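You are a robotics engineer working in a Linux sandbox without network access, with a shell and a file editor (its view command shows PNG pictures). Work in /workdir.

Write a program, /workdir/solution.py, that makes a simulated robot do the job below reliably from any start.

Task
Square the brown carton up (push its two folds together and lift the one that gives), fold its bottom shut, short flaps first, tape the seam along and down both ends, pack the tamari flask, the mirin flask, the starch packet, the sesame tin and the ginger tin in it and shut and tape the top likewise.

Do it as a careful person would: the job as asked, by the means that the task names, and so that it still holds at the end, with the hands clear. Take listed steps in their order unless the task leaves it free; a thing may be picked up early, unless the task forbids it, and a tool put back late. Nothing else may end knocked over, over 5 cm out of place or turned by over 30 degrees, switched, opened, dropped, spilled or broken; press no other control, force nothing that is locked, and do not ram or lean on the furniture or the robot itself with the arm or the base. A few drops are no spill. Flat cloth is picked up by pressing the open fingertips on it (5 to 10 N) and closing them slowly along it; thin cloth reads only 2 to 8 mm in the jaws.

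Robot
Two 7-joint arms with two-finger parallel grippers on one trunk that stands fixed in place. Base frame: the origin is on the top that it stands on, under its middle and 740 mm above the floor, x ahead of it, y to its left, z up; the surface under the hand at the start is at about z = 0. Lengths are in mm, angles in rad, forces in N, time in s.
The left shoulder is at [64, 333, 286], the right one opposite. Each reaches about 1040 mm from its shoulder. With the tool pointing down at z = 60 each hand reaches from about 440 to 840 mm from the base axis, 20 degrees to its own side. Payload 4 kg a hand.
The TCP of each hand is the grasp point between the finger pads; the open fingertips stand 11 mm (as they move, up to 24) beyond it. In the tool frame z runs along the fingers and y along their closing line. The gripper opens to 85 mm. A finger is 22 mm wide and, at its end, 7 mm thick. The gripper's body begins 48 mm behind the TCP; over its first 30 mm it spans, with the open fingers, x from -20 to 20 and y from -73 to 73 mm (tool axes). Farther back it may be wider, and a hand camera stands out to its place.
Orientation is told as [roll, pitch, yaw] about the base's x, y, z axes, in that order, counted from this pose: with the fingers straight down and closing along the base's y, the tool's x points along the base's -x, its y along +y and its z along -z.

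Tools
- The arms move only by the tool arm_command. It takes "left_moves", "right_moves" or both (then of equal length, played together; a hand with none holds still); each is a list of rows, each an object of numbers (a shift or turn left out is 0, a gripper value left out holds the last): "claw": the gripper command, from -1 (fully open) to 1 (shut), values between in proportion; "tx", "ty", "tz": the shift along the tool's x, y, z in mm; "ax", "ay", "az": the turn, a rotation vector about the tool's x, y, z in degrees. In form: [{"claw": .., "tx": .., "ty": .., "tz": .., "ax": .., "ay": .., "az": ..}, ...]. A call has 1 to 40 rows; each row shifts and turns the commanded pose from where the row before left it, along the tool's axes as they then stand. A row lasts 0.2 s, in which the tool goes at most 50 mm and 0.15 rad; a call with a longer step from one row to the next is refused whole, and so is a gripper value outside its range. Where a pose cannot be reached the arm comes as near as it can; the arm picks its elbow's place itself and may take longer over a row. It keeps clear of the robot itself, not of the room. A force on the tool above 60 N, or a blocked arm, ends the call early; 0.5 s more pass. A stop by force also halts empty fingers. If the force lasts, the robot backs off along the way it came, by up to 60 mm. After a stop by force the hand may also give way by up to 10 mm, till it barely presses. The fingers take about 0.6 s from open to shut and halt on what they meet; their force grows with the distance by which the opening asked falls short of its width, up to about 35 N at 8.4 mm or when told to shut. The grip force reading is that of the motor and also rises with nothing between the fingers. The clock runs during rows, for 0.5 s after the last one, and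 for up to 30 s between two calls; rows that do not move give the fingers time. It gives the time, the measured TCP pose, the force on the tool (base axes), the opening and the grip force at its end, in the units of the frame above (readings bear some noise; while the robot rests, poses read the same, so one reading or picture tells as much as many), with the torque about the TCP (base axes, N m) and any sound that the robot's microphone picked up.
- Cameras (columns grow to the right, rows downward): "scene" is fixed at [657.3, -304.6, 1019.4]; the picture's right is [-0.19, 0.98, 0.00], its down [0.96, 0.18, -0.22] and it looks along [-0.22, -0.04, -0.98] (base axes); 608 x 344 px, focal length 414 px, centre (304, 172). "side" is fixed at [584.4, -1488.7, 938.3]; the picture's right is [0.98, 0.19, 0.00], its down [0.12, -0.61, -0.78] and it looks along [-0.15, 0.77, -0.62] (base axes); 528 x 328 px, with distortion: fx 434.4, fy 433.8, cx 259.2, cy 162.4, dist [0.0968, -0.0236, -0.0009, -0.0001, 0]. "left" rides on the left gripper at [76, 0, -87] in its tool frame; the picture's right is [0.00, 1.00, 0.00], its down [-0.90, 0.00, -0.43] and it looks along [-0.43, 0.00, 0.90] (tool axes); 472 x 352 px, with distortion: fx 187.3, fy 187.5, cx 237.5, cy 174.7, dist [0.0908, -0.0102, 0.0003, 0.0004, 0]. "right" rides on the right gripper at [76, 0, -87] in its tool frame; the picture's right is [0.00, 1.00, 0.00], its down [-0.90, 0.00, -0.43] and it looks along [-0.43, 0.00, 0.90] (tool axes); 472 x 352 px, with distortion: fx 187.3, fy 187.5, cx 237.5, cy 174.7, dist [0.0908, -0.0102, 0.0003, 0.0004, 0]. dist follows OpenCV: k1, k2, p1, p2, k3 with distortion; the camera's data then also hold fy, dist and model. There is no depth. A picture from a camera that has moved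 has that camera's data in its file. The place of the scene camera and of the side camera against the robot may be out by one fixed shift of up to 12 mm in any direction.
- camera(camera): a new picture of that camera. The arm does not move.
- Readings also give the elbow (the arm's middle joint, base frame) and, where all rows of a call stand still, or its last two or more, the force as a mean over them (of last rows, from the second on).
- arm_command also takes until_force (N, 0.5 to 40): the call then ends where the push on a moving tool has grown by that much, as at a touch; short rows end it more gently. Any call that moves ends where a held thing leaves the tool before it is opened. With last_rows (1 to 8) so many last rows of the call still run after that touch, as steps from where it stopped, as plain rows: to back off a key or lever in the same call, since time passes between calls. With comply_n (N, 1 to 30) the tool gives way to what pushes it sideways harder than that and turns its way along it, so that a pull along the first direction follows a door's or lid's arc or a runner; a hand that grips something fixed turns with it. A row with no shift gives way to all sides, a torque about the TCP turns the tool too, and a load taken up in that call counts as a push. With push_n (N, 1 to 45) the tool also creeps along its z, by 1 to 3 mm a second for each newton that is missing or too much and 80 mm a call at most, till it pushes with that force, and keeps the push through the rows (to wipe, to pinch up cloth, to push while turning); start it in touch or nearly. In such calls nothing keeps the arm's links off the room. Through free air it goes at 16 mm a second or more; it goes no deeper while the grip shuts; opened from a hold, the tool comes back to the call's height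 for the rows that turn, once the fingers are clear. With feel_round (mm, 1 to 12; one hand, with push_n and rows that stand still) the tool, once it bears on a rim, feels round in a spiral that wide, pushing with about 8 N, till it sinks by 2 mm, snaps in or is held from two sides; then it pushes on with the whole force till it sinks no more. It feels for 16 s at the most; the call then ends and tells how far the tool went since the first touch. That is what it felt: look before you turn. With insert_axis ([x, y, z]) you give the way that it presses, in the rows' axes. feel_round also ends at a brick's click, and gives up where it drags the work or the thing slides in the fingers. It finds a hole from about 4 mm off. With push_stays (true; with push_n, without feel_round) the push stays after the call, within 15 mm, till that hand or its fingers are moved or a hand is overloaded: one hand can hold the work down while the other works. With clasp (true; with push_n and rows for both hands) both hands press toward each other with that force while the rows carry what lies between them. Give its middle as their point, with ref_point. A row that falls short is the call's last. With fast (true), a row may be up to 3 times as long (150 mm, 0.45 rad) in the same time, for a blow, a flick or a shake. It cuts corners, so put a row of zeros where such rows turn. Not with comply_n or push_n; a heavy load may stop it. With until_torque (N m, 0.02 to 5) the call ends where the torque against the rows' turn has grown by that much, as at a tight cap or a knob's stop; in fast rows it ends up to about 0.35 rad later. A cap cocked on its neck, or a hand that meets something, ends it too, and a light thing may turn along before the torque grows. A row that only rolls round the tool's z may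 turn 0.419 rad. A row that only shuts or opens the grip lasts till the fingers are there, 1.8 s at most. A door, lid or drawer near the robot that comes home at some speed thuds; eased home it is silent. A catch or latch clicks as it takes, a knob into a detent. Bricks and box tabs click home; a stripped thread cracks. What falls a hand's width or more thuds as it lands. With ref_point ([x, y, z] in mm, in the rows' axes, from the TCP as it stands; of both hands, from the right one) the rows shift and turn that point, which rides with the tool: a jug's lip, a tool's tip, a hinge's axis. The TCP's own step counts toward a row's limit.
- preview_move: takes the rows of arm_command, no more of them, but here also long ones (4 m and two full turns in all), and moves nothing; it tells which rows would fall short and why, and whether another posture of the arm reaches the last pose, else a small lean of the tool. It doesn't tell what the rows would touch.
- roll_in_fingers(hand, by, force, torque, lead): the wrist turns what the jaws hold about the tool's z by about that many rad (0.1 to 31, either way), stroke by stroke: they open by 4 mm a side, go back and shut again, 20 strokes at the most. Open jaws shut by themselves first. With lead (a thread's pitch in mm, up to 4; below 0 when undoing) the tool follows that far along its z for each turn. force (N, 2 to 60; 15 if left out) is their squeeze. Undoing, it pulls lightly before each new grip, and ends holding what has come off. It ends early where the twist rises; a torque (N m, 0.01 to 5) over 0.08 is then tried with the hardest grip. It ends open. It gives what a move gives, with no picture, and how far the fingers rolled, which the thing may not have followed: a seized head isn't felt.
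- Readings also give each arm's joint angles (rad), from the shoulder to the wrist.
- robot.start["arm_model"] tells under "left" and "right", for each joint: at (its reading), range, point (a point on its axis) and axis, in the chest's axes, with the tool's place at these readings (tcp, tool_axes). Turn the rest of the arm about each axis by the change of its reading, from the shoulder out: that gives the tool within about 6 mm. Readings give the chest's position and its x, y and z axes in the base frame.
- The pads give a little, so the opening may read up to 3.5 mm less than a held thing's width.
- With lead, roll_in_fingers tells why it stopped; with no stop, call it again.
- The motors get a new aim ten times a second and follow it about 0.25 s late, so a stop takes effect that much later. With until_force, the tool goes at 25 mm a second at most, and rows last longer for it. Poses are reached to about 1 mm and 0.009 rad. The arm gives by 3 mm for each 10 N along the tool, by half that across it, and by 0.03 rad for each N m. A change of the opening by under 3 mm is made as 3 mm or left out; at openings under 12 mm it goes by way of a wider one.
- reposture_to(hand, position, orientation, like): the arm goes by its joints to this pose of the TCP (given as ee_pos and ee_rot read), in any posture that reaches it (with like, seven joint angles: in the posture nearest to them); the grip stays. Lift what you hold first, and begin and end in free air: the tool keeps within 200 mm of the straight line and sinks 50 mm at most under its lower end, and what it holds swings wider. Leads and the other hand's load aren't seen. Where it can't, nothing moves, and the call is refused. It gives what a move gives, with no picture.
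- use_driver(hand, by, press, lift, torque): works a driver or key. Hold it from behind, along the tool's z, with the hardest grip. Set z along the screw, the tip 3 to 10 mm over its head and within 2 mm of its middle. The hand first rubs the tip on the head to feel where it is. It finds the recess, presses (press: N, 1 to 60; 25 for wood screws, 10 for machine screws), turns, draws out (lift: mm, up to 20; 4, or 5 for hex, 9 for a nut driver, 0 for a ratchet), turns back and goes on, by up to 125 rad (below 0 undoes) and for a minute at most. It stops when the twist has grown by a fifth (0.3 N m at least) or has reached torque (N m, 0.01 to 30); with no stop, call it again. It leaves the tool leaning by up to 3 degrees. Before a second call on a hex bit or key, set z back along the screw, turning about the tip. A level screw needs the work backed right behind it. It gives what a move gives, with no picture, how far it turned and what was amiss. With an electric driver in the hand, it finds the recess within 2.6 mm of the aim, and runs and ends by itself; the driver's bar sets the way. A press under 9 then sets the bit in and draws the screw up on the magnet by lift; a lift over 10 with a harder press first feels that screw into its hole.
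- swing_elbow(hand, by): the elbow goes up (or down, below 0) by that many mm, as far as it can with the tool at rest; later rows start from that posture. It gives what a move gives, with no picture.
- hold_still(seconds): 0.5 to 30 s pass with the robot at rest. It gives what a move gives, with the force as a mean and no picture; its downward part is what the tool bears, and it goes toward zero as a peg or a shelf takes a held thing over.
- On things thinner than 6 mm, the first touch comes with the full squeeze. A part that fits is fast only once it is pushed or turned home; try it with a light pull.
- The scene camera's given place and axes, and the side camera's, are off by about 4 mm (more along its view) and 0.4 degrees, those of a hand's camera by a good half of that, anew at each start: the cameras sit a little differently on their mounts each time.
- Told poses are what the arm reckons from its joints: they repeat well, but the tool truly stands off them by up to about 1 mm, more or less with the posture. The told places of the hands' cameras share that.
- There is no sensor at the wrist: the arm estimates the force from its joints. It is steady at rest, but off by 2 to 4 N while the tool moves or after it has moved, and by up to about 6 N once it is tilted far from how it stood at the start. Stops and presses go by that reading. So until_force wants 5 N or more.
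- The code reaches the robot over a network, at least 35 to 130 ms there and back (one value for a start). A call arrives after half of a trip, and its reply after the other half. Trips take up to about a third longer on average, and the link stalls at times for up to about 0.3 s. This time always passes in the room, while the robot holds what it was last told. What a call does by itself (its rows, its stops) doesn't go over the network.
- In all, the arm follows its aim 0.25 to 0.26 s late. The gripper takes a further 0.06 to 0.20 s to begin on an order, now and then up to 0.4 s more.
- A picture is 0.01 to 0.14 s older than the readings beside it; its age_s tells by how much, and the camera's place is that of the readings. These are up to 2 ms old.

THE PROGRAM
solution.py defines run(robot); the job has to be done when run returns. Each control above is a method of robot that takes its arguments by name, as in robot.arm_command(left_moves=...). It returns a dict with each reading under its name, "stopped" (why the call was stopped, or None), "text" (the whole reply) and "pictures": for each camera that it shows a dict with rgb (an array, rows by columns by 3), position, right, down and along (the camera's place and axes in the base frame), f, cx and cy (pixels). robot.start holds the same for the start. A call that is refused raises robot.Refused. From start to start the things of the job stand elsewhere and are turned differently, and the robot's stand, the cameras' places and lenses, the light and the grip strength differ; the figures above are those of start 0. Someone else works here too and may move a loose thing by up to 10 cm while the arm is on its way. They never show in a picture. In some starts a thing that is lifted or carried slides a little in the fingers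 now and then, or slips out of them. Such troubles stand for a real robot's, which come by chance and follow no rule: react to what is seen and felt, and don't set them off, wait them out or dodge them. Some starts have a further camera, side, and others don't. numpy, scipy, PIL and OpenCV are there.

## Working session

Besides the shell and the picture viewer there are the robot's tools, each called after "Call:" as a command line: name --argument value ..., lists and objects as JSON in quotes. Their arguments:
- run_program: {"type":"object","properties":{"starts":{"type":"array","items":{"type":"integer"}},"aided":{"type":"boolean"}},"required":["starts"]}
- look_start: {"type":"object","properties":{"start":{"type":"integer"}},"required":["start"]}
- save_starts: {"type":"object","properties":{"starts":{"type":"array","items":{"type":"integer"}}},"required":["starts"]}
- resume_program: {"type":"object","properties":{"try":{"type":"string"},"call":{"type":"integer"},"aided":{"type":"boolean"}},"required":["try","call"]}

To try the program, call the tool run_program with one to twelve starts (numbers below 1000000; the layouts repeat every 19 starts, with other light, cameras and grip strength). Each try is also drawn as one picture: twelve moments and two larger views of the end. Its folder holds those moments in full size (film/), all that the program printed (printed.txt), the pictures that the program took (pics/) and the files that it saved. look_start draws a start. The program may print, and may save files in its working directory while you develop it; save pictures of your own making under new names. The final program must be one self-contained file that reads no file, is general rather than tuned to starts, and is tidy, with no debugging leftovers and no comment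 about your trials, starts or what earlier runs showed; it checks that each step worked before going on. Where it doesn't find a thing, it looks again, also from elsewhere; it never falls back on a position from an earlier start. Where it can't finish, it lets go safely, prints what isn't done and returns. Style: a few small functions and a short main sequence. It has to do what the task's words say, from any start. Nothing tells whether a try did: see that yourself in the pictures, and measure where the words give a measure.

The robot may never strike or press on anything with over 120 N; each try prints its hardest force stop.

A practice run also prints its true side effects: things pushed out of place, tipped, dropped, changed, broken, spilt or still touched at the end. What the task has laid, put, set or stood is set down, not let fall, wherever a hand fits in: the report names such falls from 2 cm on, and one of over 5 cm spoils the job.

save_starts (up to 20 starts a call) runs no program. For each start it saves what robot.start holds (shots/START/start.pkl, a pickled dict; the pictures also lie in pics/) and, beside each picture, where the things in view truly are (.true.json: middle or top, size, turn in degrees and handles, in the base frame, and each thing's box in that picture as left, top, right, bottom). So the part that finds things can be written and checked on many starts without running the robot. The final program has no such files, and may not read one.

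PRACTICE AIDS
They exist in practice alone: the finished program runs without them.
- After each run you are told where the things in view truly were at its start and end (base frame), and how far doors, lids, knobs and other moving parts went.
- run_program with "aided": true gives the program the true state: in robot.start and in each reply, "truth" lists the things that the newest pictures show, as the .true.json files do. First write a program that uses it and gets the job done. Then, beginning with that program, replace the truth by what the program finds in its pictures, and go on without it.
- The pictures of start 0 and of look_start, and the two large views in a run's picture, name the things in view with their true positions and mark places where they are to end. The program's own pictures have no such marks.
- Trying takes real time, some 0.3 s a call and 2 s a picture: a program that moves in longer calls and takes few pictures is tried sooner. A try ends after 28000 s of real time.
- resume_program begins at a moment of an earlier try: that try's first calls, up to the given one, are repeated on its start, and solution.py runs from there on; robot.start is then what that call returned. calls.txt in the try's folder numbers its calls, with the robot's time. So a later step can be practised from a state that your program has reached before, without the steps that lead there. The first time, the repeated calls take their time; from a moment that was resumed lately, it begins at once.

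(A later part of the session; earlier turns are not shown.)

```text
truly, at the end (base frame, mm): tamari flask middle [335.0, -547.0, 17.0], turned -66.0 degrees; brown carton inside top [450.0, -728.0, 74.0], turned -41.0 degrees; mirin flask middle [315.0, -410.0, 17.0], turned 115.0 degrees; starch packet middle [429.0, -491.0, 18.0], turned 138.0 degrees; sesame tin middle [404.0, -359.0, 19.0], turned 169.0 degrees; ginger tin middle [549.0, -486.0, 20.0], turned 151.0 degrees; brown carton back bottom flap middle [528.0, -852.0, 11.0], turned to 0.0 degrees (shut 90.0, open 0.0); brown carton right bottom flap middle [554.0, -868.0, 4.0], turned to -0.0 degrees (shut 90.0, open 0.0); brown carton back wall middle [583.0, -788.0, 11.0], turned to 178.0 degrees (shut 90.0, open 0.0); brown carton right wall middle [606.0, -808.0, 4.0], turned to 2.0 degrees (shut 90.0, open 0.0); brown carton front bottom flap middle [422.0, -760.0, 2.0], turned to 0.0 degrees (shut 90.0, open 0.0); brown carton left bottom flap middle [402.0, -737.0, 8.0], turned to 0.0 degrees (shut 90.0, open 0.0); brown carton back top flap middle [638.0, -725.0, 11.0], turned to 0.0 degrees (shut 90.0, open 0.0); brown carton left wall middle [455.0, -677.0, 8.0], turned to 2.0 degrees (shut 90.0, open 0.0); brown carton right top flap middle [658.0, -747.0, 4.0], turned to -0.0 degrees (shut 90.0, open 0.0); brown carton front top flap middle [532.0, -633.0, 2.0], turned to 0.0 degrees (shut 90.0, open 0.0)
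truly, parts that move: brown carton left top flap turns from 90 (shut) to 0 (open) degrees: 0 at the start, 0 to 0 on the way, 0 at the end; brown carton left wall turns from 90 (shut) to 0 (open) degrees: 2 at the start, 2 to 2 on the way, 2 at the end; brown carton front top flap turns from 90 (shut) to 0 (open) degrees: 0 at the start, 0 to 0 on the way, 0 at the end; brown carton left bottom flap turns from 90 (shut) to 0 (open) degrees: 0 at the start, 0 to 0 on the way, 0 at the end; brown carton front bottom flap turns from 90 (shut) to 0 (open) degrees: 0 at the start, 0 to 0 on the way, 0 at the end; brown carton back top flap turns from 90 (shut) to 0 (open) degrees: 0 at the start, 0 to 0 on the way, 0 at the end; brown carton back wall turns from 90 (shut) to 0 (open) degrees: 178 at the start, 178 to 178 on the way, 178 at the end; brown carton back bottom flap turns from 90 (shut) to 0 (open) degrees: 0 at the start, 0 to 0 on the way, 0 at the end
Trying again: cannot make out the carton from close by.
#33 back_off:636 out of reach
Trying again: cannot make out the carton from close by.
#64 back_off:636 out of reach
Trying again: cannot make out the carton from close by.
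#95 back_off:636 out of reach
Stopped: cannot make out the carton from close by. Not done: squaring the carton up, shutting and taping its bottom, turning it over, packing it, shutting and taping its top, putting the tape gun back.
#126 back_off:636 out of reach
done

start 118: the program ran to its end; ended at 348 s after 138 calls; force stops 0; side effects: none; picture: runs/067_start118/film.png
truly, at the start (base frame, mm): brown carton middle [454.0, -555.0, 2.0], turned -73.0 degrees; tamari flask middle [310.0, -435.0, 17.0], turned 111.0 degrees; brown carton inside top [414.0, -567.0, 74.0], turned -73.0 degrees; mirin flask middle [536.0, -387.0, 17.0], turned 154.0 degrees; starch packet middle [414.0, -185.0, 18.0], turned -86.0 degrees; sesame tin middle [356.0, -309.0, 19.0], turned -48.0 degrees; ginger tin middle [440.0, -330.0, 20.0], turned -47.0 degrees; brown carton left wall middle [445.0, -526.0, 8.0], turned to 2.0 degrees (shut 90.0, open 0.0); brown carton left bottom flap middle [369.0, -549.0, 8.0], turned to 0.0 degrees (shut 90.0, open 0.0); brown carton left top flap middle [522.0, -503.0, 8.0], turned to 0.0 degrees (shut 90.0, open 0.0); brown carton front bottom flap middle [374.0, -579.0, 2.0], turned to 0.0 degrees (shut 90.0, open 0.0); brown carton front top flap middle [534.0, -531.0, 2.0], turned to 0.0 degrees (shut 90.0, open 0.0); brown carton back wall middle [494.0, -689.0, 11.0], turned to 178.0 degrees (shut 90.0, open 0.0); brown carton back bottom flap middle [414.0, -713.0, 11.0], turned to 0.0 degrees (shut 90.0, open 0.0); brown carton back top flap middle [574.0, -665.0, 11.0], turned to 0.0 degrees (shut 90.0, open 0.0); brown carton right wall middle [503.0, -718.0, 4.0], turned to 2.0 degrees (shut 90.0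, open 0.0)
truly, at the end (base frame, mm): brown carton middle [471.0, -546.0, 2.0], turned -72.0 degrees; tamari flask middle [310.0, -435.0, 17.0], turned 111.0 degrees; brown carton inside top [431.0, -559.0, 74.0], turned -72.0 degrees; mirin flask middle [536.0, -387.0, 17.0], turned 154.0 degrees; starch packet middle [414.0, -185.0, 18.0], turned -86.0 degrees; sesame tin middle [356.0, -309.0, 19.0], turned -48.0 degrees; ginger tin middle [440.0, -330.0, 20.0], turned -47.0 degrees; brown carton back bottom flap middle [437.0, -704.0, 26.0], turned to -26.0 degrees (shut 90.0, open 0.0); brown carton right bottom flap middle [446.0, -733.0, 4.0], turned to 0.1 degrees (shut 90.0, open 0.0); brown carton back wall middle [513.0, -680.0, 11.0], turned to 178.0 degrees (shut 90.0, open 0.0); brown carton right wall middle [522.0, -709.0, 4.0], turned to 2.0 degrees (shut 90.0, open 0.0); brown carton front bottom flap middle [391.0, -572.0, 2.0], turned to 0.0 degrees (shut 90.0, open 0.0); brown carton left bottom flap middle [385.0, -542.0, 8.0], turned to 0.0 degrees (shut 90.0, open 0.0); brown carton back top flap middle [593.0, -654.0, 11.0], turned to 0.0 degrees (shut 90.0, open 0.0); brown carton left wall middle [462.0, -518.0, 8.0], turned to 2.0 degrees (shut 90.0, open 0.0); brown carton right top flap middle [598.0, -684.0, 4.0], turned to 0.0 degrees (shut 90.0, open 0.0)
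truly, parts that move: brown carton left wall turns from 90 (shut) to 0 (open) degrees: 2 at the start, 2 to 2 on the way, 2 at the end; brown carton left bottom flap turns from 90 (shut) to 0 (open) degrees: 0 at the start, 0 to 0 on the way, 0 at the end; brown carton left top flap turns from 90 (shut) to 0 (open) degrees: 0 at the start, 0 to 0 on the way, 0 at the end; brown carton front bottom flap turns from 90 (shut) to 0 (open) degrees: 0 at the start, 0 to 0 on the way, 0 at the end; brown carton front top flap turns from 90 (shut) to 0 (open) degrees: 0 at the start, 0 to 0 on the way, 0 at the end; brown carton back wall turns from 90 (shut) to 0 (open) degrees: 178 at the start, 178 to 178 on the way, 178 at the end; brown carton back bottom flap turns from 90 (shut) to 0 (open) degrees: 0 at the start, -59.6 to 0.4 on the way, -26 at the end; brown carton back top flap turns from 90 (shut) to 0 (open) degrees: 0 at the start, 0 to 0 on the way, 0 at the end
Trying again: cannot make out the carton from close by.
Trying again: cannot make out the carton from close by.
Trying again: cannot make out the carton from close by.
Stopped: cannot make out the carton from close by. Not done: squaring the carton up, shutting and taping its bottom, turning it over, packing it, shutting and taping its top, putting the tape gun back.
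done

start 120: the program ran to its end; ended at 188 s after 110 calls; force stops 0; side effects: none; picture: runs/067_start120/film.png
truly, at the start (base frame, mm): brown carton middle [472.0, -557.0, 2.0], turned 41.0 degrees; tamari flask middle [251.0, -516.0, 17.0], turned -25.0 degrees; brown carton inside top [500.0, -589.0, 74.0], turned 41.0 degrees; mirin flask middle [324.0, -426.0, 17.0], turned 67.0 degrees; starch packet middle [461.0, -280.0, 18.0], turned -63.0 degrees; sesame tin middle [282.0, -327.0, 19.0], turned -79.0 degrees; ginger tin middle [411.0, -368.0, 20.0], turned 96.0 degrees; brown carton left wall middle [450.0, -577.0, 8.0], turned to 2.0 degrees (shut 90.0, open 0.0); brown carton left bottom flap middle [502.0, -637.0, 8.0], turned to 0.0 degrees (shut 90.0, open 0.0); brown carton front bottom flap middle [528.0, -620.0, 2.0], turned to 0.0 degrees (shut 90.0, open 0.0); brown carton left top flap middle [397.0, -516.0, 8.0], turned to 0.0 degrees (shut 90.0, open 0.0); brown carton front top flap middle [417.0, -494.0, 2.0], turned to 0.0 degrees (shut 90.0, open 0.0); brown carton back wall middle [578.0, -465.0, 11.0], turned to 178.0 degrees (shut 90.0, open 0.0); brown carton back bottom flap middle [633.0, -528.0, 11.0], turned to 0.0 degrees (shut 90.0, open 0.0); brown carton back top flap middle [523.0, -402.0, 11.0], turned to 0.0 degrees (shut 90.0, open 0.0); brown carton right top flap middle [548.0, -385.0, 4.0], turned to -0.0 degrees (shut 90.0, open 0.0)
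truly, at the end (base frame, mm): brown carton middle [423.0, -521.0, 2.0], turned 47.0 degrees; tamari flask middle [244.0, -517.0, 17.0], turned -29.0 degrees; brown carton inside top [454.0, -550.0, 74.0], turned 47.0 degrees; mirin flask middle [320.0, -421.0, 17.0], turned 55.0 degrees; starch packet middle [440.0, -267.0, 18.0], turned -60.0 degrees; sesame tin middle [282.0, -327.0, 19.0], turned -79.0 degrees; ginger tin middle [391.0, -351.0, 20.0], turned 90.0 degrees; brown carton back bottom flap middle [575.0, -472.0, 31.0], turned to -35.0 degrees (shut 90.0, open 0.0); brown carton right bottom flap middle [598.0, -452.0, 4.0], turned to 0.2 degrees (shut 90.0, open 0.0); brown carton back wall middle [519.0, -419.0, 11.0], turned to 178.0 degrees (shut 90.0, open 0.0); carton leaflet middle [676.0, -256.0, 133.0], turned -51.0 degrees; brown carton front bottom flap middle [484.0, -578.0, 2.0], turned to 0.0 degrees (shut 90.0, open 0.0); brown carton left bottom flap middle [460.0, -598.0, 8.0], turned to 0.0 degrees (shut 90.0, open 0.0); brown carton back top flap middle [458.0, -361.0, 11.0], turned to -0.2 degrees (shut 90.0, open 0.0); brown carton right top flap middle [481.0, -342.0, 4.0], turned to 0.2 degrees (shut 90.0, open 0.0); brown carton left wall middle [402.0, -543.0, 8.0], turned to 2.0 degrees (shut 90.0, open 0.0)
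truly, parts that move: brown carton left wall turns from 90 (shut) to 0 (open) degrees: 2 at the start, 2 to 2 on the way, 2 at the end; brown carton left bottom flap turns from 90 (shut) to 0 (open) degrees: 0 at the start, 0 to 0 on the way, 0 at the end; brown carton front bottom flap turns from 90 (shut) to 0 (open) degrees: 0 at the start, 0 to 0 on the way, 0 at the end; brown carton left top flap turns from 90 (shut) to 0 (open) degrees: 0 at the start, -0.1 to 0 on the way, -0.1 at the end; brown carton front top flap turns from 90 (shut) to 0 (open) degrees: 0 at the start, 0 to 0.2 on the way, 0.2 at the end; brown carton back wall turns from 90 (shut) to 0 (open) degrees: 178 at the start, 178 to 178 on the way, 178 at the end; brown carton back bottom flap turns from 90 (shut) to 0 (open) degrees: 0 at the start, -74.8 to 0.4 on the way, -35 at the end; brown carton back top flap turns from 90 (shut) to 0 (open) degrees: 0 at the start, -0.2 to 0 on the way, -0.2 at the end
#17 raise_flap:700 stopped in row 2 (right hand): the held thing left the tool; the commanded pose is now the measured one
Trying again: the flap slid off the finger.
#33 raise_flap:700 stopped in row 4 (right hand): the held thing left the tool; the commanded pose is now the measured one
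Trying again: the flap slid off the finger.
Trying again: cannot make out the carton from close by.
Stopped: cannot make out the carton from close by. Not done: squaring the carton up, shutting and taping its bottom, turning it over, packing it, shutting and taping its top, putting the tape gun back.
done

start 122: the program ran to its end; ended at 197 s after 99 calls; force stops 0; side effects: none; picture: runs/067_start122/film.png
truly, at the start (base frame, mm): brown carton middle [502.0, -675.0, 2.0], turned -30.0 degrees; tamari flask middle [284.0, -583.0, 17.0], turned -38.0 degrees; brown carton inside top [481.0, -711.0, 74.0], turned -30.0 degrees; mirin flask middle [356.0, -509.0, 17.0], turned -49.0 degrees; starch packet middle [494.0, -444.0, 18.0], turned -51.0 degrees; sesame tin middle [406.0, -402.0, 19.0], turned -31.0 degrees; ginger tin middle [508.0, -352.0, 20.0], turned -151.0 degrees; brown carton left top flap middle [515.0, -590.0, 8.0], turned to 0.0 degrees (shut 90.0, open 0.0); brown carton left wall middle [476.0, -660.0, 8.0], turned to 2.0 degrees (shut 90.0, open 0.0); brown carton front top flap middle [543.0, -602.0, 2.0], turned to 0.0 degrees (shut 90.0, open 0.0); brown carton left bottom flap middle [436.0, -729.0, 8.0], turned to 0.0 degrees (shut 90.0, open 0.0); brown carton front bottom flap middle [460.0, -748.0, 2.0], turned to 0.0 degrees (shut 90.0, open 0.0); brown carton back top flap middle [665.0, -671.0, 11.0], turned to 0.0 degrees (shut 90.0, open 0.0); brown carton back wall middle [624.0, -744.0, 11.0], turned to 178.0 degrees (shut 90.0, open 0.0); brown carton back bottom flap middle [582.0, -817.0, 11.0], turned to 0.0 degrees (shut 90.0, open 0.0); red tape gun middle [770.0, -810.0, 29.0],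 turned 52.0 degrees
truly, at the end (base frame, mm): brown carton middle [508.0, -652.0, 2.0], turned -26.0 degrees; tamari flask middle [284.0, -583.0, 17.0], turned -38.0 degrees; brown carton inside top [489.0, -690.0, 74.0], turned -26.0 degrees; mirin flask middle [356.0, -509.0, 17.0], turned -49.0 degrees; starch packet middle [494.0, -444.0, 18.0], turned -51.0 degrees; sesame tin middle [406.0, -402.0, 19.0], turned -31.0 degrees; ginger tin middle [508.0, -352.0, 20.0], turned -151.0 degrees; brown carton back wall middle [634.0, -712.0, 11.0], turned to 178.0 degrees (shut 90.0, open 0.0); brown carton back bottom flap middle [597.0, -788.0, 10.0], turned to 0.4 degrees (shut 90.0, open 0.0); brown carton back top flap middle [670.0, -637.0, 11.0], turned to 0.0 degrees (shut 90.0, open 0.0); brown carton front bottom flap middle [471.0, -727.0, 2.0], turned to 0.0 degrees (shut 90.0, open 0.0); red tape gun middle [770.0, -810.0, 29.0], turned 52.0 degrees; brown carton left wall middle [480.0, -639.0, 8.0], turned to 2.0 degrees (shut 90.0, open 0.0); brown carton left bottom flap middle [446.0, -711.0, 8.0], turned to 0.0 degrees (shut 90.0, open 0.0); brown carton front top flap middle [544.0, -576.0, 2.0], turned to 0.1 degrees (shut 90.0, open 0.0); brown carton left top flap middle [515.0, -567.0, 8.0], turned to 0.0 degrees (shut 90.0, open 0.0)
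truly, parts that move: brown carton left top flap turns from 90 (shut) to 0 (open) degrees: 0 at the start, 0 to 0 on the way, 0 at the end; brown carton left wall turns from 90 (shut) to 0 (open) degrees: 2 at the start, 2 to 2 on the way, 2 at the end; brown carton front top flap turns from 90 (shut) to 0 (open) degrees: 0 at the start, 0 to 0.1 on the way, 0.1 at the end; brown carton left bottom flap turns from 90 (shut) to 0 (open) degrees: 0 at the start, 0 to 0 on the way, 0 at the end; brown carton front bottom flap turns from 90 (shut) to 0 (open) degrees: 0 at the start, 0 to 0 on the way, 0 at the end; brown carton back top flap turns from 90 (shut) to 0 (open) degrees: 0 at the start, 0 to 0 on the way, 0 at the end; brown carton back wall turns from 90 (shut) to 0 (open) degrees: 178 at the start, 178 to 178 on the way, 178 at the end; brown carton back bottom flap turns from 90 (shut) to 0 (open) degrees: 0 at the start, -0.6 to 0.4 on the way, 0.4 at the end
Trying again: cannot make out the carton from close by.
#33 back_off:636 out of reach
Trying again: cannot make out the carton from close by.
#64 back_off:636 out of reach
#77 raise_flap:700 stopped in row 3 (right hand): the held thing left the tool; the commanded pose is now the measured one
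Trying again: the flap slid off the finger.
#92 raise_flap:700 stopped in row 4 (right hand): the held thing left the tool; the commanded pose is now the measured one
Stopped: the flap slid off the finger. Not done: squaring the carton up, shutting and taping its bottom, turning it over, packing it, shutting and taping its top, putting the tape gun back.
done

start 123: the program ran to its end; ended at 386 s after 149 calls; force stops 0; side effects: none; picture: runs/067_start123/film.png
truly, at the start (base frame, mm): brown carton middle [467.0, -435.0, 2.0], turned -39.0 degrees; tamari flask middle [189.0, -460.0, 17.0], turned -4.0 degrees; brown carton inside top [440.0, -467.0, 74.0], turned -39.0 degrees; mirin flask middle [361.0, -193.0, 17.0], turned 130.0 degrees; starch packet middle [309.0, -357.0, 18.0], turned 25.0 degrees; sesame tin middle [455.0, -243.0, 19.0], turned -157.0 degrees; ginger tin middle [366.0, -292.0, 20.0], turned -138.0 degrees; brown carton back bottom flap middle [522.0, -588.0, 11.0], turned to 0.0 degrees (shut 90.0, open 0.0); brown carton right bottom flap middle [548.0, -604.0, 4.0], turned to -0.0 degrees (shut 90.0, open 0.0); brown carton front bottom flap middle [414.0, -500.0, 2.0], turned to 0.0 degrees (shut 90.0, open 0.0); brown carton back wall middle [575.0, -523.0, 11.0], turned to 178.0 degrees (shut 90.0, open 0.0); brown carton left bottom flap middle [393.0, -478.0, 8.0], turned to 0.0 degrees (shut 90.0, open 0.0); brown carton right wall middle [599.0, -542.0, 4.0], turned to 2.0 degrees (shut 90.0, open 0.0); carton leaflet middle [682.0, -237.0, 133.0], turned -50.0 degrees; red tape gun middle [639.0, -713.0, 29.0], turned 46.0 degrees; brown carton left wall middle [443.0, -416.0, 8.0], turned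 to 2.0 degrees (shut 90.0, open 0.0)
truly, at the end (base frame, mm): brown carton middle [203.0, -65.0, 119.0], turned -107.0 degrees; tamari flask middle [189.0, -460.0, 17.0], turned -4.0 degrees; brown carton inside top [271.0, -86.0, 161.0], turned -107.0 degrees; mirin flask middle [372.0, -210.0, 17.0], turned 137.0 degrees; starch packet middle [309.0, -357.0, 18.0], turned 25.0 degrees; sesame tin middle [455.0, -243.0, 19.0], turned -157.0 degrees; ginger tin middle [366.0, -292.0, 20.0], turned -138.0 degrees; brown carton back bottom flap middle [307.0, -93.0, 167.0], turned to 90.3 degrees (shut 90.0, open 0.0); brown carton right bottom flap middle [251.0, -147.0, 163.0], turned to 90.0 degrees (shut 90.0, open 0.0); brown carton front bottom flap middle [237.0, -75.0, 167.0], turned to 90.3 degrees (shut 90.0, open 0.0); brown carton left bottom flap middle [293.0, -21.0, 163.0], turned to 90.0 degrees (shut 90.0, open 0.0); brown carton back wall middle [341.0, -104.0, 119.0], turned to 88.4 degrees (shut 90.0, open 0.0); brown carton right wall middle [242.0, -181.0, 119.0], turned to 91.6 degrees (shut 90.0, open 0.0); brown carton left wall middle [303.0, 13.0, 119.0], turned to 91.6 degrees (shut 90.0, open 0.0); brown carton back top flap middle [341.0, -103.0, 35.0], turned to 1.2 degrees (shut 90.0, open 0.0); brown carton right top flap middle [241.0, -182.0, 39.0], turned to -1.3 degrees (shut 90.0, open 0.0)
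truly, parts that move: brown carton back bottom flap turns from 90 (shut) to 0 (open) degrees: 0 at the start, -57.8 to 90.4 on the way, 90.3 at the end; brown carton right bottom flap turns from 90 (shut) to 0 (open) degrees: -0 at the start, -0 to 130.1 on the way, 90 at the end; brown carton front bottom flap turns from 90 (shut) to 0 (open) degrees: 0 at the start, -6.6 to 90.4 on the way, 90.3 at the end; brown carton back wall turns from 90 (shut) to 0 (open) degrees: 178 at the start, 47.1 to 178 on the way, 88.4 at the end; brown carton left bottom flap turns from 90 (shut) to 0 (open) degrees: 0 at the start, 0 to 130.8 on the way, 90 at the end; brown carton right wall turns from 90 (shut) to 0 (open) degrees: 2 at the start, 2 to 132.9 on the way, 91.6 at the end; brown carton left wall turns from 90 (shut) to 0 (open) degrees: 2 at the start, 2 to 132.9 on the way, 91.6 at the end; brown carton back top flap turns from 90 (shut) to 0 (open) degrees: 0 at the start, -5.8 to 2.2 on the way, 1.2 at the end
#105 run_tape:966 stopped in row 3 (left hand): the held thing left the tool; the commanded pose is now the measured one
Trying again: stopped in row 3 (left hand): the held thing left the tool; the commanded pose is now the measured one.
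#110 stow_gun:930 stopped in row 10 (right hand): the force on the tool changed by as much as was asked; the commanded pose now lies on the row's line, as far along as the tool got
#116 back_off:636 out of reach
Trying again: a move was refused: it found no way there; nothing moved.
#126 back_off:636 stopped in row 7 (left hand): the arm was blocked (hand on the other arm); the commanded pose is now the measured one
Trying again: a move was refused: it found no way there; nothing moved.
#136 back_off:636 stopped in row 7 (left hand): the arm was blocked (hand on the other arm); the commanded pose is now the measured one
Stopped: a move was refused: it found no way there; nothing moved. Not done: shutting and taping its bottom, turning it over, packing it, shutting and taping its top, putting the tape gun back.
#146 back_off:636 stopped in row 7 (left hand): the arm was blocked (hand on the other arm); the commanded pose is now the measured one
done

start 124: the program ran to its end; ended at 261 s after 126 calls; force stops 0; side effects: none; picture: runs/067_start124/film.png
truly, at the start (base frame, mm): brown carton middle [509.0, -678.0, 2.0], turned -26.0 degrees; tamari flask middle [309.0, -577.0, 17.0], turned -56.0 degrees; brown carton inside top [491.0, -716.0, 74.0], turned -26.0 degrees; mirin flask middle [348.0, -518.0, 17.0], turned -56.0 degrees; starch packet middle [427.0, -421.0, 18.0], turned -163.0 degrees; sesame tin middle [391.0, -340.0, 19.0], turned 136.0 degrees; ginger tin middle [553.0, -364.0, 20.0], turned 65.0 degrees; brown carton left top flap middle [517.0, -593.0, 8.0], turned to 0.0 degrees (shut 90.0, open 0.0); brown carton front top flap middle [546.0, -602.0, 2.0], turned to 0.0 degrees (shut 90.0, open 0.0);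 brown carton left wall middle [482.0, -665.0, 8.0], turned to 2.0 degrees (shut 90.0, open 0.0); brown carton left bottom flap middle [448.0, -737.0, 8.0], turned to 0.0 degrees (shut 90.0, open 0.0); brown carton front bottom flap middle [473.0, -754.0, 2.0], turned to 0.0 degrees (shut 90.0, open 0.0); brown carton back top flap middle [672.0, -663.0, 11.0], turned to 0.0 degrees (shut 90.0, open 0.0); brown carton back wall middle [636.0, -738.0, 11.0], turned to 178.0 degrees (shut 90.0, open 0.0); brown carton back bottom flap middle [600.0, -814.0, 11.0], turned to 0.0 degrees (shut 90.0, open 0.0); carton leaflet middle [839.0, -445.0, 133.0], turned -43.0 degrees
truly, at the end (base frame, mm): tamari flask middle [309.0, -577.0, 17.0], turned -56.0 degrees; brown carton inside top [491.0, -716.0, 74.0], turned -26.0 degrees; mirin flask middle [348.0, -518.0, 17.0], turned -56.0 degrees; starch packet middle [427.0, -421.0, 18.0], turned -163.0 degrees; sesame tin middle [391.0, -340.0, 19.0], turned 136.0 degrees; ginger tin middle [553.0, -364.0, 20.0], turned 65.0 degrees; brown carton back bottom flap middle [600.0, -814.0, 11.0], turned to 0.0 degrees (shut 90.0, open 0.0); brown carton right bottom flap middle [628.0, -823.0, 4.0], turned to -0.0 degrees (shut 90.0, open 0.0); brown carton back wall middle [636.0, -738.0, 11.0], turned to 178.0 degrees (shut 90.0, open 0.0); brown carton front bottom flap middle [473.0, -754.0, 2.0], turned to 0.0 degrees (shut 90.0, open 0.0); brown carton left bottom flap middle [448.0, -737.0, 8.0], turned to 0.0 degrees (shut 90.0, open 0.0); brown carton left wall middle [482.0, -665.0, 8.0], turned to 2.0 degrees (shut 90.0, open 0.0); brown carton back top flap middle [672.0, -663.0, 11.0], turned to 0.0 degrees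 (shut 90.0, open 0.0); brown carton front top flap middle [546.0, -602.0, 2.0], turned to 0.0 degrees (shut 90.0, open 0.0); brown carton left top flap middle [517.0, -593.0, 8.0], turned to 0.0 degrees (shut 90.0, open 0.0); red tape gun middle [799.0, -801.0, 29.0], turned 51.0 degrees
truly, parts that move: brown carton left top flap turns from 90 (shut) to 0 (open) degrees: 0 at the start, 0 to 0 on the way, 0 at the end; brown carton front top flap turns from 90 (shut) to 0 (open) degrees: 0 at the start, 0 to 0 on the way, 0 at the end; brown carton left wall turns from 90 (shut) to 0 (open) degrees: 2 at the start, 2 to 2 on the way, 2 at the end; brown carton left bottom flap turns from 90 (shut) to 0 (open) degrees: 0 at the start, 0 to 0 on the way, 0 at the end; brown carton front bottom flap turns from 90 (shut) to 0 (open) degrees: 0 at the start, 0 to 0 on the way, 0 at the end; brown carton back top flap turns from 90 (shut) to 0 (open) degrees: 0 at the start, 0 to 0 on the way, 0 at the end; brown carton back wall turns from 90 (shut) to 0 (open) degrees: 178 at the start, 178 to 178 on the way, 178 at the end; brown carton back bottom flap turns from 90 (shut) to 0 (open) degrees: 0 at the start, 0 to 0 on the way, 0 at the end
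Trying again: cannot make out the carton from close by.
#33 back_off:636 out of reach
Trying again: cannot make out the carton from close by.
#64 back_off:636 out of reach
Trying again: cannot make out the carton from close by.
#95 back_off:636 out of reach
Stopped: cannot make out the carton from close by. Not done: squaring the carton up, shutting and taping its bottom, turning it over, packing it, shutting and taping its top, putting the tape gun back.
#126 back_off:636 out of reach
done

start 127: the program ran to its end; ended at 129 s after 74 calls; force stops 0; side effects: none; picture: runs/067_start127/film.png
truly, at the start (base frame, mm): tamari flask middle [196.0, -507.0, 17.0], turned 125.0 degrees; brown carton inside top [412.0, -620.0, 74.0], turned -37.0 degrees; mirin flask middle [268.0, -446.0, 17.0], turned -67.0 degrees; starch packet middle [303.0, -303.0, 18.0], turned 167.0 degrees; sesame tin middle [360.0, -411.0, 19.0], turned -144.0 degrees; ginger tin middle [477.0, -327.0, 20.0], turned 138.0 degrees; brown carton left wall middle [413.0, -568.0, 8.0], turned to 2.0 degrees (shut 90.0, open 0.0); brown carton left top flap middle [461.0, -504.0, 8.0], turned to 0.0 degrees (shut 90.0, open 0.0); brown carton left bottom flap middle [365.0, -632.0, 8.0], turned to 0.0 degrees (shut 90.0, open 0.0); brown carton front top flap middle [487.0, -519.0, 2.0], turned to 0.0 degrees (shut 90.0, open 0.0); brown carton front bottom flap middle [387.0, -653.0, 2.0], turned to 0.0 degrees (shut 90.0, open 0.0); brown carton back wall middle [549.0, -670.0, 11.0], turned to 178.0 degrees (shut 90.0, open 0.0); brown carton back top flap middle [599.0, -602.0, 11.0], turned to 0.0 degrees (shut 90.0, open 0.0); brown carton back bottom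 flap middle [499.0, -737.0, 11.0], turned to 0.0 degrees (shut 90.0, open 0.0); brown carton right wall middle [574.0, -688.0, 4.0], turned to 2.0 degrees (shut 90.0, open 0.0); brown carton right bottom flap middle [526.0, -752.0, 4.0], turned to -0.0 degrees (shut 90.0, open 0.0)
truly, at the end (base frame, mm): tamari flask middle [196.0, -507.0, 17.0], turned 125.0 degrees; brown carton inside top [438.0, -562.0, 74.0], turned -28.0 degrees; mirin flask middle [268.0, -446.0, 17.0], turned -67.0 degrees; starch packet middle [303.0, -303.0, 18.0], turned 167.0 degrees; sesame tin middle [360.0, -411.0, 19.0], turned -144.0 degrees; ginger tin middle [477.0, -327.0, 20.0], turned 138.0 degrees; brown carton back bottom flap middle [542.0, -665.0, 17.0], turned to -10.7 degrees (shut 90.0, open 0.0); brown carton back wall middle [581.0, -592.0, 11.0], turned to 178.0 degrees (shut 90.0, open 0.0); brown carton right wall middle [608.0, -606.0, 4.0], turned to 2.0 degrees (shut 90.0, open 0.0); brown carton right bottom flap middle [570.0, -676.0, 4.0], turned to 0.2 degrees (shut 90.0, open 0.0); brown carton back top flap middle [621.0, -518.0, 11.0], turned to 0.0 degrees (shut 90.0, open 0.0); brown carton front bottom flap middle [419.0, -599.0, 2.0], turned to 0.0 degrees (shut 90.0, open 0.0); brown carton left wall middle [432.0, -511.0, 8.0], turned to 2.0 degrees (shut 90.0, open 0.0); brown carton left bottom flap middle [394.0, -581.0, 8.0], turned to 0.0 degrees (shut 90.0, open 0.0); red tape gun middle [737.0, -687.0, 29.0], turned 46.0 degrees; brown carton front top flap middle [498.0, -451.0, 2.0], turned to 0.1 degrees (shut 90.0, open 0.0)
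truly, parts that move: brown carton left wall turns from 90 (shut) to 0 (open) degrees: 2 at the start, 2 to 2 on the way, 2 at the end; brown carton left top flap turns from 90 (shut) to 0 (open) degrees: 0 at the start, 0 to 0 on the way, 0 at the end; brown carton left bottom flap turns from 90 (shut) to 0 (open) degrees: 0 at the start, 0 to 0 on the way, 0 at the end; brown carton front top flap turns from 90 (shut) to 0 (open) degrees: 0 at the start, 0 to 0.1 on the way, 0.1 at the end; brown carton front bottom flap turns from 90 (shut) to 0 (open) degrees: 0 at the start, 0 to 0 on the way, 0 at the end; brown carton back wall turns from 90 (shut) to 0 (open) degrees: 178 at the start, 178 to 178 on the way, 178 at the end; brown carton back top flap turns from 90 (shut) to 0 (open) degrees: 0 at the start, 0 to 0 on the way, 0 at the end; brown carton back bottom flap turns from 90 (shut) to 0 (open) degrees: 0 at the start, -28.8 to 0.3 on the way, -10.7 at the end
#17 raise_flap:700 stopped in row 3 (right hand): the held thing left the tool; the commanded pose is now the measured one
Trying again: the flap slid off the finger.
#33 raise_flap:700 stopped in row 4 (right hand): the held thing left the tool; the commanded pose is now the measured one
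Trying again: the flap slid off the finger.
#49 raise_flap:700 stopped in row 4 (right hand): the held thing left the tool; the commanded pose is now the measured one
#51 raise_flap:700 stopped in row 3 (right hand): the held thing left the tool; the commanded pose is now the measured one
Trying again: the flap slid off the finger.
#68 raise_flap:700 stopped in row 4 (right hand): the held thing left the tool; the commanded pose is now the measured one
Stopped: the flap slid off the finger. Not done: squaring the carton up, shutting and taping its bottom, turning it over, packing it, shutting and taping its top, putting the tape gun back.
done

start 129: the program ran to its end; ended at 121 s after 69 calls; force stops 0; side effects: none; picture: runs/067_start129/film.png
truly, at the start (base frame, mm): brown carton middle [533.0, -620.0, 2.0], turned -34.0 degrees; tamari flask middle [233.0, -543.0, 17.0], turned -46.0 degrees; brown carton inside top [510.0, -655.0, 74.0], turned -34.0 degrees; mirin flask middle [592.0, -432.0, 17.0], turned -61.0 degrees; starch packet middle [397.0, -515.0, 18.0], turned -125.0 degrees; sesame tin middle [483.0, -446.0, 19.0], turned 142.0 degrees; ginger tin middle [311.0, -495.0, 20.0], turned 104.0 degrees; brown carton left bottom flap middle [464.0, -669.0, 8.0], turned to 0.0 degrees (shut 90.0, open 0.0); brown carton left wall middle [509.0, -603.0, 8.0], turned to 2.0 degrees (shut 90.0, open 0.0); brown carton front bottom flap middle [486.0, -689.0, 2.0], turned to 0.0 degrees (shut 90.0, open 0.0); brown carton left top flap middle [554.0, -537.0, 8.0], turned to 0.0 degrees (shut 90.0, open 0.0); brown carton front top flap middle [581.0, -551.0, 2.0], turned to 0.0 degrees (shut 90.0, open 0.0); brown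 carton back bottom flap middle [602.0, -768.0, 11.0], turned to 0.0 degrees (shut 90.0, open 0.0); brown carton back wall middle [649.0, -699.0, 11.0], turned to 178.0 degrees (shut 90.0, open 0.0); brown carton back top flap middle [696.0, -630.0, 11.0], turned to 0.0 degrees (shut 90.0, open 0.0); brown carton right bottom flap middle [629.0, -782.0, 4.0], turned to -0.0 degrees (shut 90.0, open 0.0)
truly, at the end (base frame, mm): tamari flask middle [233.0, -543.0, 17.0], turned -46.0 degrees; brown carton inside top [539.0, -608.0, 74.0], turned -27.0 degrees; mirin flask middle [596.0, -425.0, 17.0], turned -53.0 degrees; starch packet middle [397.0, -515.0, 18.0], turned -125.0 degrees; sesame tin middle [483.0, -446.0, 19.0], turned 142.0 degrees; ginger tin middle [311.0, -495.0, 20.0], turned 104.0 degrees; brown carton back wall middle [682.0, -633.0, 11.0], turned to 178.0 degrees (shut 90.0, open 0.0); brown carton back bottom flap middle [644.0, -708.0, 12.0], turned to -2.4 degrees (shut 90.0, open 0.0); brown carton right bottom flap middle [673.0, -718.0, 4.0], turned to 0.0 degrees (shut 90.0, open 0.0); brown carton back top flap middle [720.0, -559.0, 11.0], turned to 0.0 degrees (shut 90.0, open 0.0); brown carton front bottom flap middle [520.0, -645.0, 2.0], turned to 0.1 degrees (shut 90.0, open 0.0); brown carton right top flap middle [745.0, -576.0, 4.0], turned to 0.2 degrees (shut 90.0, open 0.0); brown carton left wall middle [531.0, -557.0, 8.0], turned to 2.0 degrees (shut 90.0, open 0.0); brown carton left bottom flap middle [495.0, -628.0, 8.0], turned to 0.0 degrees (shut 90.0, open 0.0); brown carton front top flap middle [595.0, -495.0, 2.0], turned to 0.3 degrees (shut 90.0, open 0.0); brown carton left top flap middle [567.0, -485.0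, 8.0], turned to 0.1 degrees (shut 90.0, open 0.0)
truly, parts that move: brown carton left bottom flap turns from 90 (shut) to 0 (open) degrees: 0 at the start, 0 to 0 on the way, 0 at the end; brown carton left wall turns from 90 (shut) to 0 (open) degrees: 2 at the start, 2 to 2 on the way, 2 at the end; brown carton front bottom flap turns from 90 (shut) to 0 (open) degrees: 0 at the start, 0 to 0.1 on the way, 0.1 at the end; brown carton left top flap turns from 90 (shut) to 0 (open) degrees: 0 at the start, 0 to 0.1 on the way, 0.1 at the end; brown carton front top flap turns from 90 (shut) to 0 (open) degrees: 0 at the start, 0 to 0.3 on the way, 0.3 at the end; brown carton back bottom flap turns from 90 (shut) to 0 (open) degrees: 0 at the start, -3.1 to 0.3 on the way, -2.4 at the end; brown carton back wall turns from 90 (shut) to 0 (open) degrees: 178 at the start, 178 to 178 on the way, 178 at the end; brown carton back top flap turns from 90 (shut) to 0 (open) degrees: 0 at the start, 0 to 0 on the way, 0 at the end
#15 raise_flap:700 stopped in row 4 (right hand): the held thing left the tool; the commanded pose is now the measured one
Trying again: the flap slid off the finger.
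#30 raise_flap:700 stopped in row 4 (right hand): the held thing left the tool; the commanded pose is now the measured one
Trying again: the flap slid off the finger.
#47 raise_flap:700 stopped in row 3 (right hand): the held thing left the tool; the commanded pose is now the measured one
Trying again: the flap slid off the finger.
#62 raise_flap:700 stopped in row 3 (right hand): the held thing left the tool; the commanded pose is now the measured one
Stopped: the flap slid off the finger. Not done: squaring the carton up, shutting and taping its bottom, turning it over, packing it, shutting and taping its top, putting the tape gun back.
done

start 130: the program ran to its end; ended at 299 s after 126 calls; force stops 0; side effects: none; picture: runs/067_start130/film.png
truly, at the start (base frame, mm): tamari flask middle [179.0, -423.0, 17.0], turned 146.0 degrees; brown carton inside top [402.0, -610.0, 74.0], turned -59.0 degrees; mirin flask middle [292.0, -426.0, 17.0], turned -53.0 degrees; starch packet middle [363.0, -367.0, 18.0], turned -59.0 degrees; sesame tin middle [287.0, -304.0, 19.0], turned -45.0 degrees; ginger tin middle [490.0, -398.0, 20.0], turned -13.0 degrees; brown carton left wall middle [422.0, -563.0, 8.0], turned to 2.0 degrees (shut 90.0, open 0.0); brown carton left bottom flap middle [354.0, -604.0, 8.0], turned to 0.0 degrees (shut 90.0, open 0.0); brown carton front bottom flap middle [366.0, -632.0, 2.0], turned to 0.0 degrees (shut 90.0, open 0.0); brown carton back wall middle [511.0, -708.0, 11.0], turned to 178.0 degrees (shut 90.0, open 0.0); brown carton back bottom flap middle [439.0, -751.0, 11.0], turned to 0.0 degrees (shut 90.0, open 0.0); brown carton left top flap middle [490.0, -521.0, 8.0], turned to 0.0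 degrees (shut 90.0, open 0.0); brown carton front top flap middle [509.0, -545.0, 2.0], turned to 0.0 degrees (shut 90.0, open 0.0); brown carton right wall middle [526.0, -733.0, 4.0], turned to 2.0 degrees (shut 90.0, open 0.0); brown carton right bottom flap middle [458.0, -775.0, 4.0], turned to -0.0 degrees (shut 90.0, open 0.0); brown carton back top flap middle [582.0, -664.0, 11.0], turned to 0.0 degrees (shut 90.0, open 0.0)
truly, at the end (base frame, mm): tamari flask middle [179.0, -423.0, 17.0], turned 146.0 degrees; brown carton inside top [402.0, -610.0, 74.0], turned -59.0 degrees; mirin flask middle [292.0, -426.0, 17.0], turned -53.0 degrees; starch packet middle [363.0, -367.0, 18.0], turned -59.0 degrees; sesame tin middle [287.0, -304.0, 19.0], turned -45.0 degrees; ginger tin middle [490.0, -398.0, 20.0], turned -13.0 degrees; brown carton back bottom flap middle [439.0, -751.0, 11.0], turned to 0.0 degrees (shut 90.0, open 0.0); brown carton right bottom flap middle [458.0, -775.0, 4.0], turned to -0.0 degrees (shut 90.0, open 0.0); brown carton back wall middle [511.0, -708.0, 11.0], turned to 178.0 degrees (shut 90.0, open 0.0); brown carton right wall middle [526.0, -733.0, 4.0], turned to 2.0 degrees (shut 90.0, open 0.0); brown carton front bottom flap middle [366.0, -632.0, 2.0], turned to 0.0 degrees (shut 90.0, open 0.0); brown carton left bottom flap middle [354.0, -604.0, 8.0], turned to 0.0 degrees (shut 90.0, open 0.0); brown carton back top flap middle [582.0, -664.0, 11.0], turned to 0.0 degrees (shut 90.0, open 0.0); brown carton right top flap middle [595.0, -692.0, 4.0], turned to -0.0 degrees (shut 90.0, open 0.0); brown carton left wall middle [422.0, -563.0, 8.0], turned to 2.0 degrees (shut 90.0, open 0.0); brown carton front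 top flap middle [509.0, -545.0, 2.0], turned to 0.0 degrees (shut 90.0, open 0.0)
truly, parts that move: brown carton left wall turns from 90 (shut) to 0 (open) degrees: 2 at the start, 2 to 2 on the way, 2 at the end; brown carton left bottom flap turns from 90 (shut) to 0 (open) degrees: 0 at the start, 0 to 0 on the way, 0 at the end; brown carton front bottom flap turns from 90 (shut) to 0 (open) degrees: 0 at the start, 0 to 0 on the way, 0 at the end; brown carton back wall turns from 90 (shut) to 0 (open) degrees: 178 at the start, 178 to 178 on the way, 178 at the end; brown carton back bottom flap turns from 90 (shut) to 0 (open) degrees: 0 at the start, 0 to 0 on the way, 0 at the end; brown carton left top flap turns from 90 (shut) to 0 (open) degrees: 0 at the start, 0 to 0 on the way, 0 at the end; brown carton front top flap turns from 90 (shut) to 0 (open) degrees: 0 at the start, 0 to 0 on the way, 0 at the end; brown carton right wall turns from 90 (shut) to 0 (open) degrees: 2 at the start, 2 to 2 on the way, 2 at the end
Trying again: cannot make out the carton from close by.
Trying again: cannot make out the carton from close by.
Trying again: cannot make out the carton from close by.
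Stopped: cannot make out the carton from close by. Not done: squaring the carton up, shutting and taping its bottom, turning it over, packing it, shutting and taping its top, putting the tape gun back.
done

start 132: the program ran to its end; ended at 298 s after 126 calls; force stops 0; side effects: none; picture: runs/067_start132/film.png
truly, at the start (base frame, mm): tamari flask middle [237.0, -413.0, 17.0], turned 150.0 degrees; brown carton inside top [408.0, -634.0, 74.0], turned -52.0 degrees; mirin flask middle [381.0, -211.0, 17.0], turned 37.0 degrees; starch packet middle [357.0, -341.0, 18.0], turned 128.0 degrees; sesame tin middle [365.0, -467.0, 19.0], turned -164.0 degrees; ginger tin middle [445.0, -323.0, 20.0], turned 79.0 degrees; brown carton left top flap middle [485.0, -534.0, 8.0], turned to 0.0 degrees (shut 90.0, open 0.0); brown carton front top flap middle [506.0, -555.0, 2.0], turned to 0.0 degrees (shut 90.0, open 0.0); brown carton left wall middle [422.0, -584.0, 8.0], turned to 2.0 degrees (shut 90.0, open 0.0); brown carton back top flap middle [593.0, -665.0, 11.0], turned to 0.0 degrees (shut 90.0, open 0.0); brown carton back wall middle [528.0, -717.0, 11.0], turned to 178.0 degrees (shut 90.0, open 0.0); brown carton left bottom flap middle [359.0, -634.0, 8.0], turned to 0.0 degrees (shut 90.0, open 0.0); brown carton front bottom flap middle [375.0, -660.0, 2.0], turned to 0.0 degrees (shut 90.0, open 0.0); brown carton back bottom flap middle [462.0, -769.0, 11.0], turned to 0.0 degrees (shut 90.0, open 0.0); red tape gun middle [758.0, -711.0, 29.0], turned 46.0 degrees; carton leaflet middle [706.0, -290.0, 133.0], turned -53.0 degrees
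truly, at the end (base frame, mm): tamari flask middle [237.0, -413.0, 17.0], turned 150.0 degrees; brown carton inside top [408.0, -634.0, 74.0], turned -52.0 degrees; mirin flask middle [381.0, -211.0, 17.0], turned 37.0 degrees; starch packet middle [357.0, -341.0, 18.0], turned 128.0 degrees; sesame tin middle [365.0, -467.0, 19.0], turned -164.0 degrees; ginger tin middle [445.0, -323.0, 20.0], turned 79.0 degrees; brown carton back bottom flap middle [462.0, -769.0, 11.0], turned to 0.0 degrees (shut 90.0, open 0.0); brown carton back wall middle [528.0, -717.0, 11.0], turned to 178.0 degrees (shut 90.0, open 0.0); brown carton front bottom flap middle [375.0, -660.0, 2.0], turned to 0.0 degrees (shut 90.0, open 0.0); brown carton left bottom flap middle [359.0, -634.0, 8.0], turned to 0.0 degrees (shut 90.0, open 0.0); brown carton back top flap middle [593.0, -665.0, 11.0], turned to 0.0 degrees (shut 90.0, open 0.0); brown carton left wall middle [422.0, -584.0, 8.0], turned to 2.0 degrees (shut 90.0, open 0.0); brown carton front top flap middle [506.0, -555.0, 2.0], turned to 0.0 degrees (shut 90.0, open 0.0); brown carton left top flap middle [485.0, -534.0, 8.0], turned to 0.0 degrees (shut 90.0, open 0.0)
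truly, parts that move: brown carton left top flap turns from 90 (shut) to 0 (open) degrees: 0 at the start, 0 to 0 on the way, 0 at the end; brown carton front top flap turns from 90 (shut) to 0 (open) degrees: 0 at the start, 0 to 0 on the way, 0 at the end; brown carton left wall turns from 90 (shut) to 0 (open) degrees: 2 at the start, 2 to 2 on the way, 2 at the end; brown carton back top flap turns from 90 (shut) to 0 (open) degrees: 0 at the start, 0 to 0 on the way, 0 at the end; brown carton back wall turns from 90 (shut) to 0 (open) degrees: 178 at the start, 178 to 178 on the way, 178 at the end; brown carton left bottom flap turns from 90 (shut) to 0 (open) degrees: 0 at the start, 0 to 0 on the way, 0 at the end; brown carton front bottom flap turns from 90 (shut) to 0 (open) degrees: 0 at the start, 0 to 0 on the way, 0 at the end; brown carton back bottom flap turns from 90 (shut) to 0 (open) degrees: 0 at the start, 0 to 0 on the way, 0 at the end
Trying again: cannot make out the carton from close by.
Trying again: cannot make out the carton from close by.
Trying again: cannot make out the carton from close by.
Stopped: cannot make out the carton from close by. Not done: squaring the carton up, shutting and taping its bottom, turning it over, packing it, shutting and taping its top, putting the tape gun back.
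done
```

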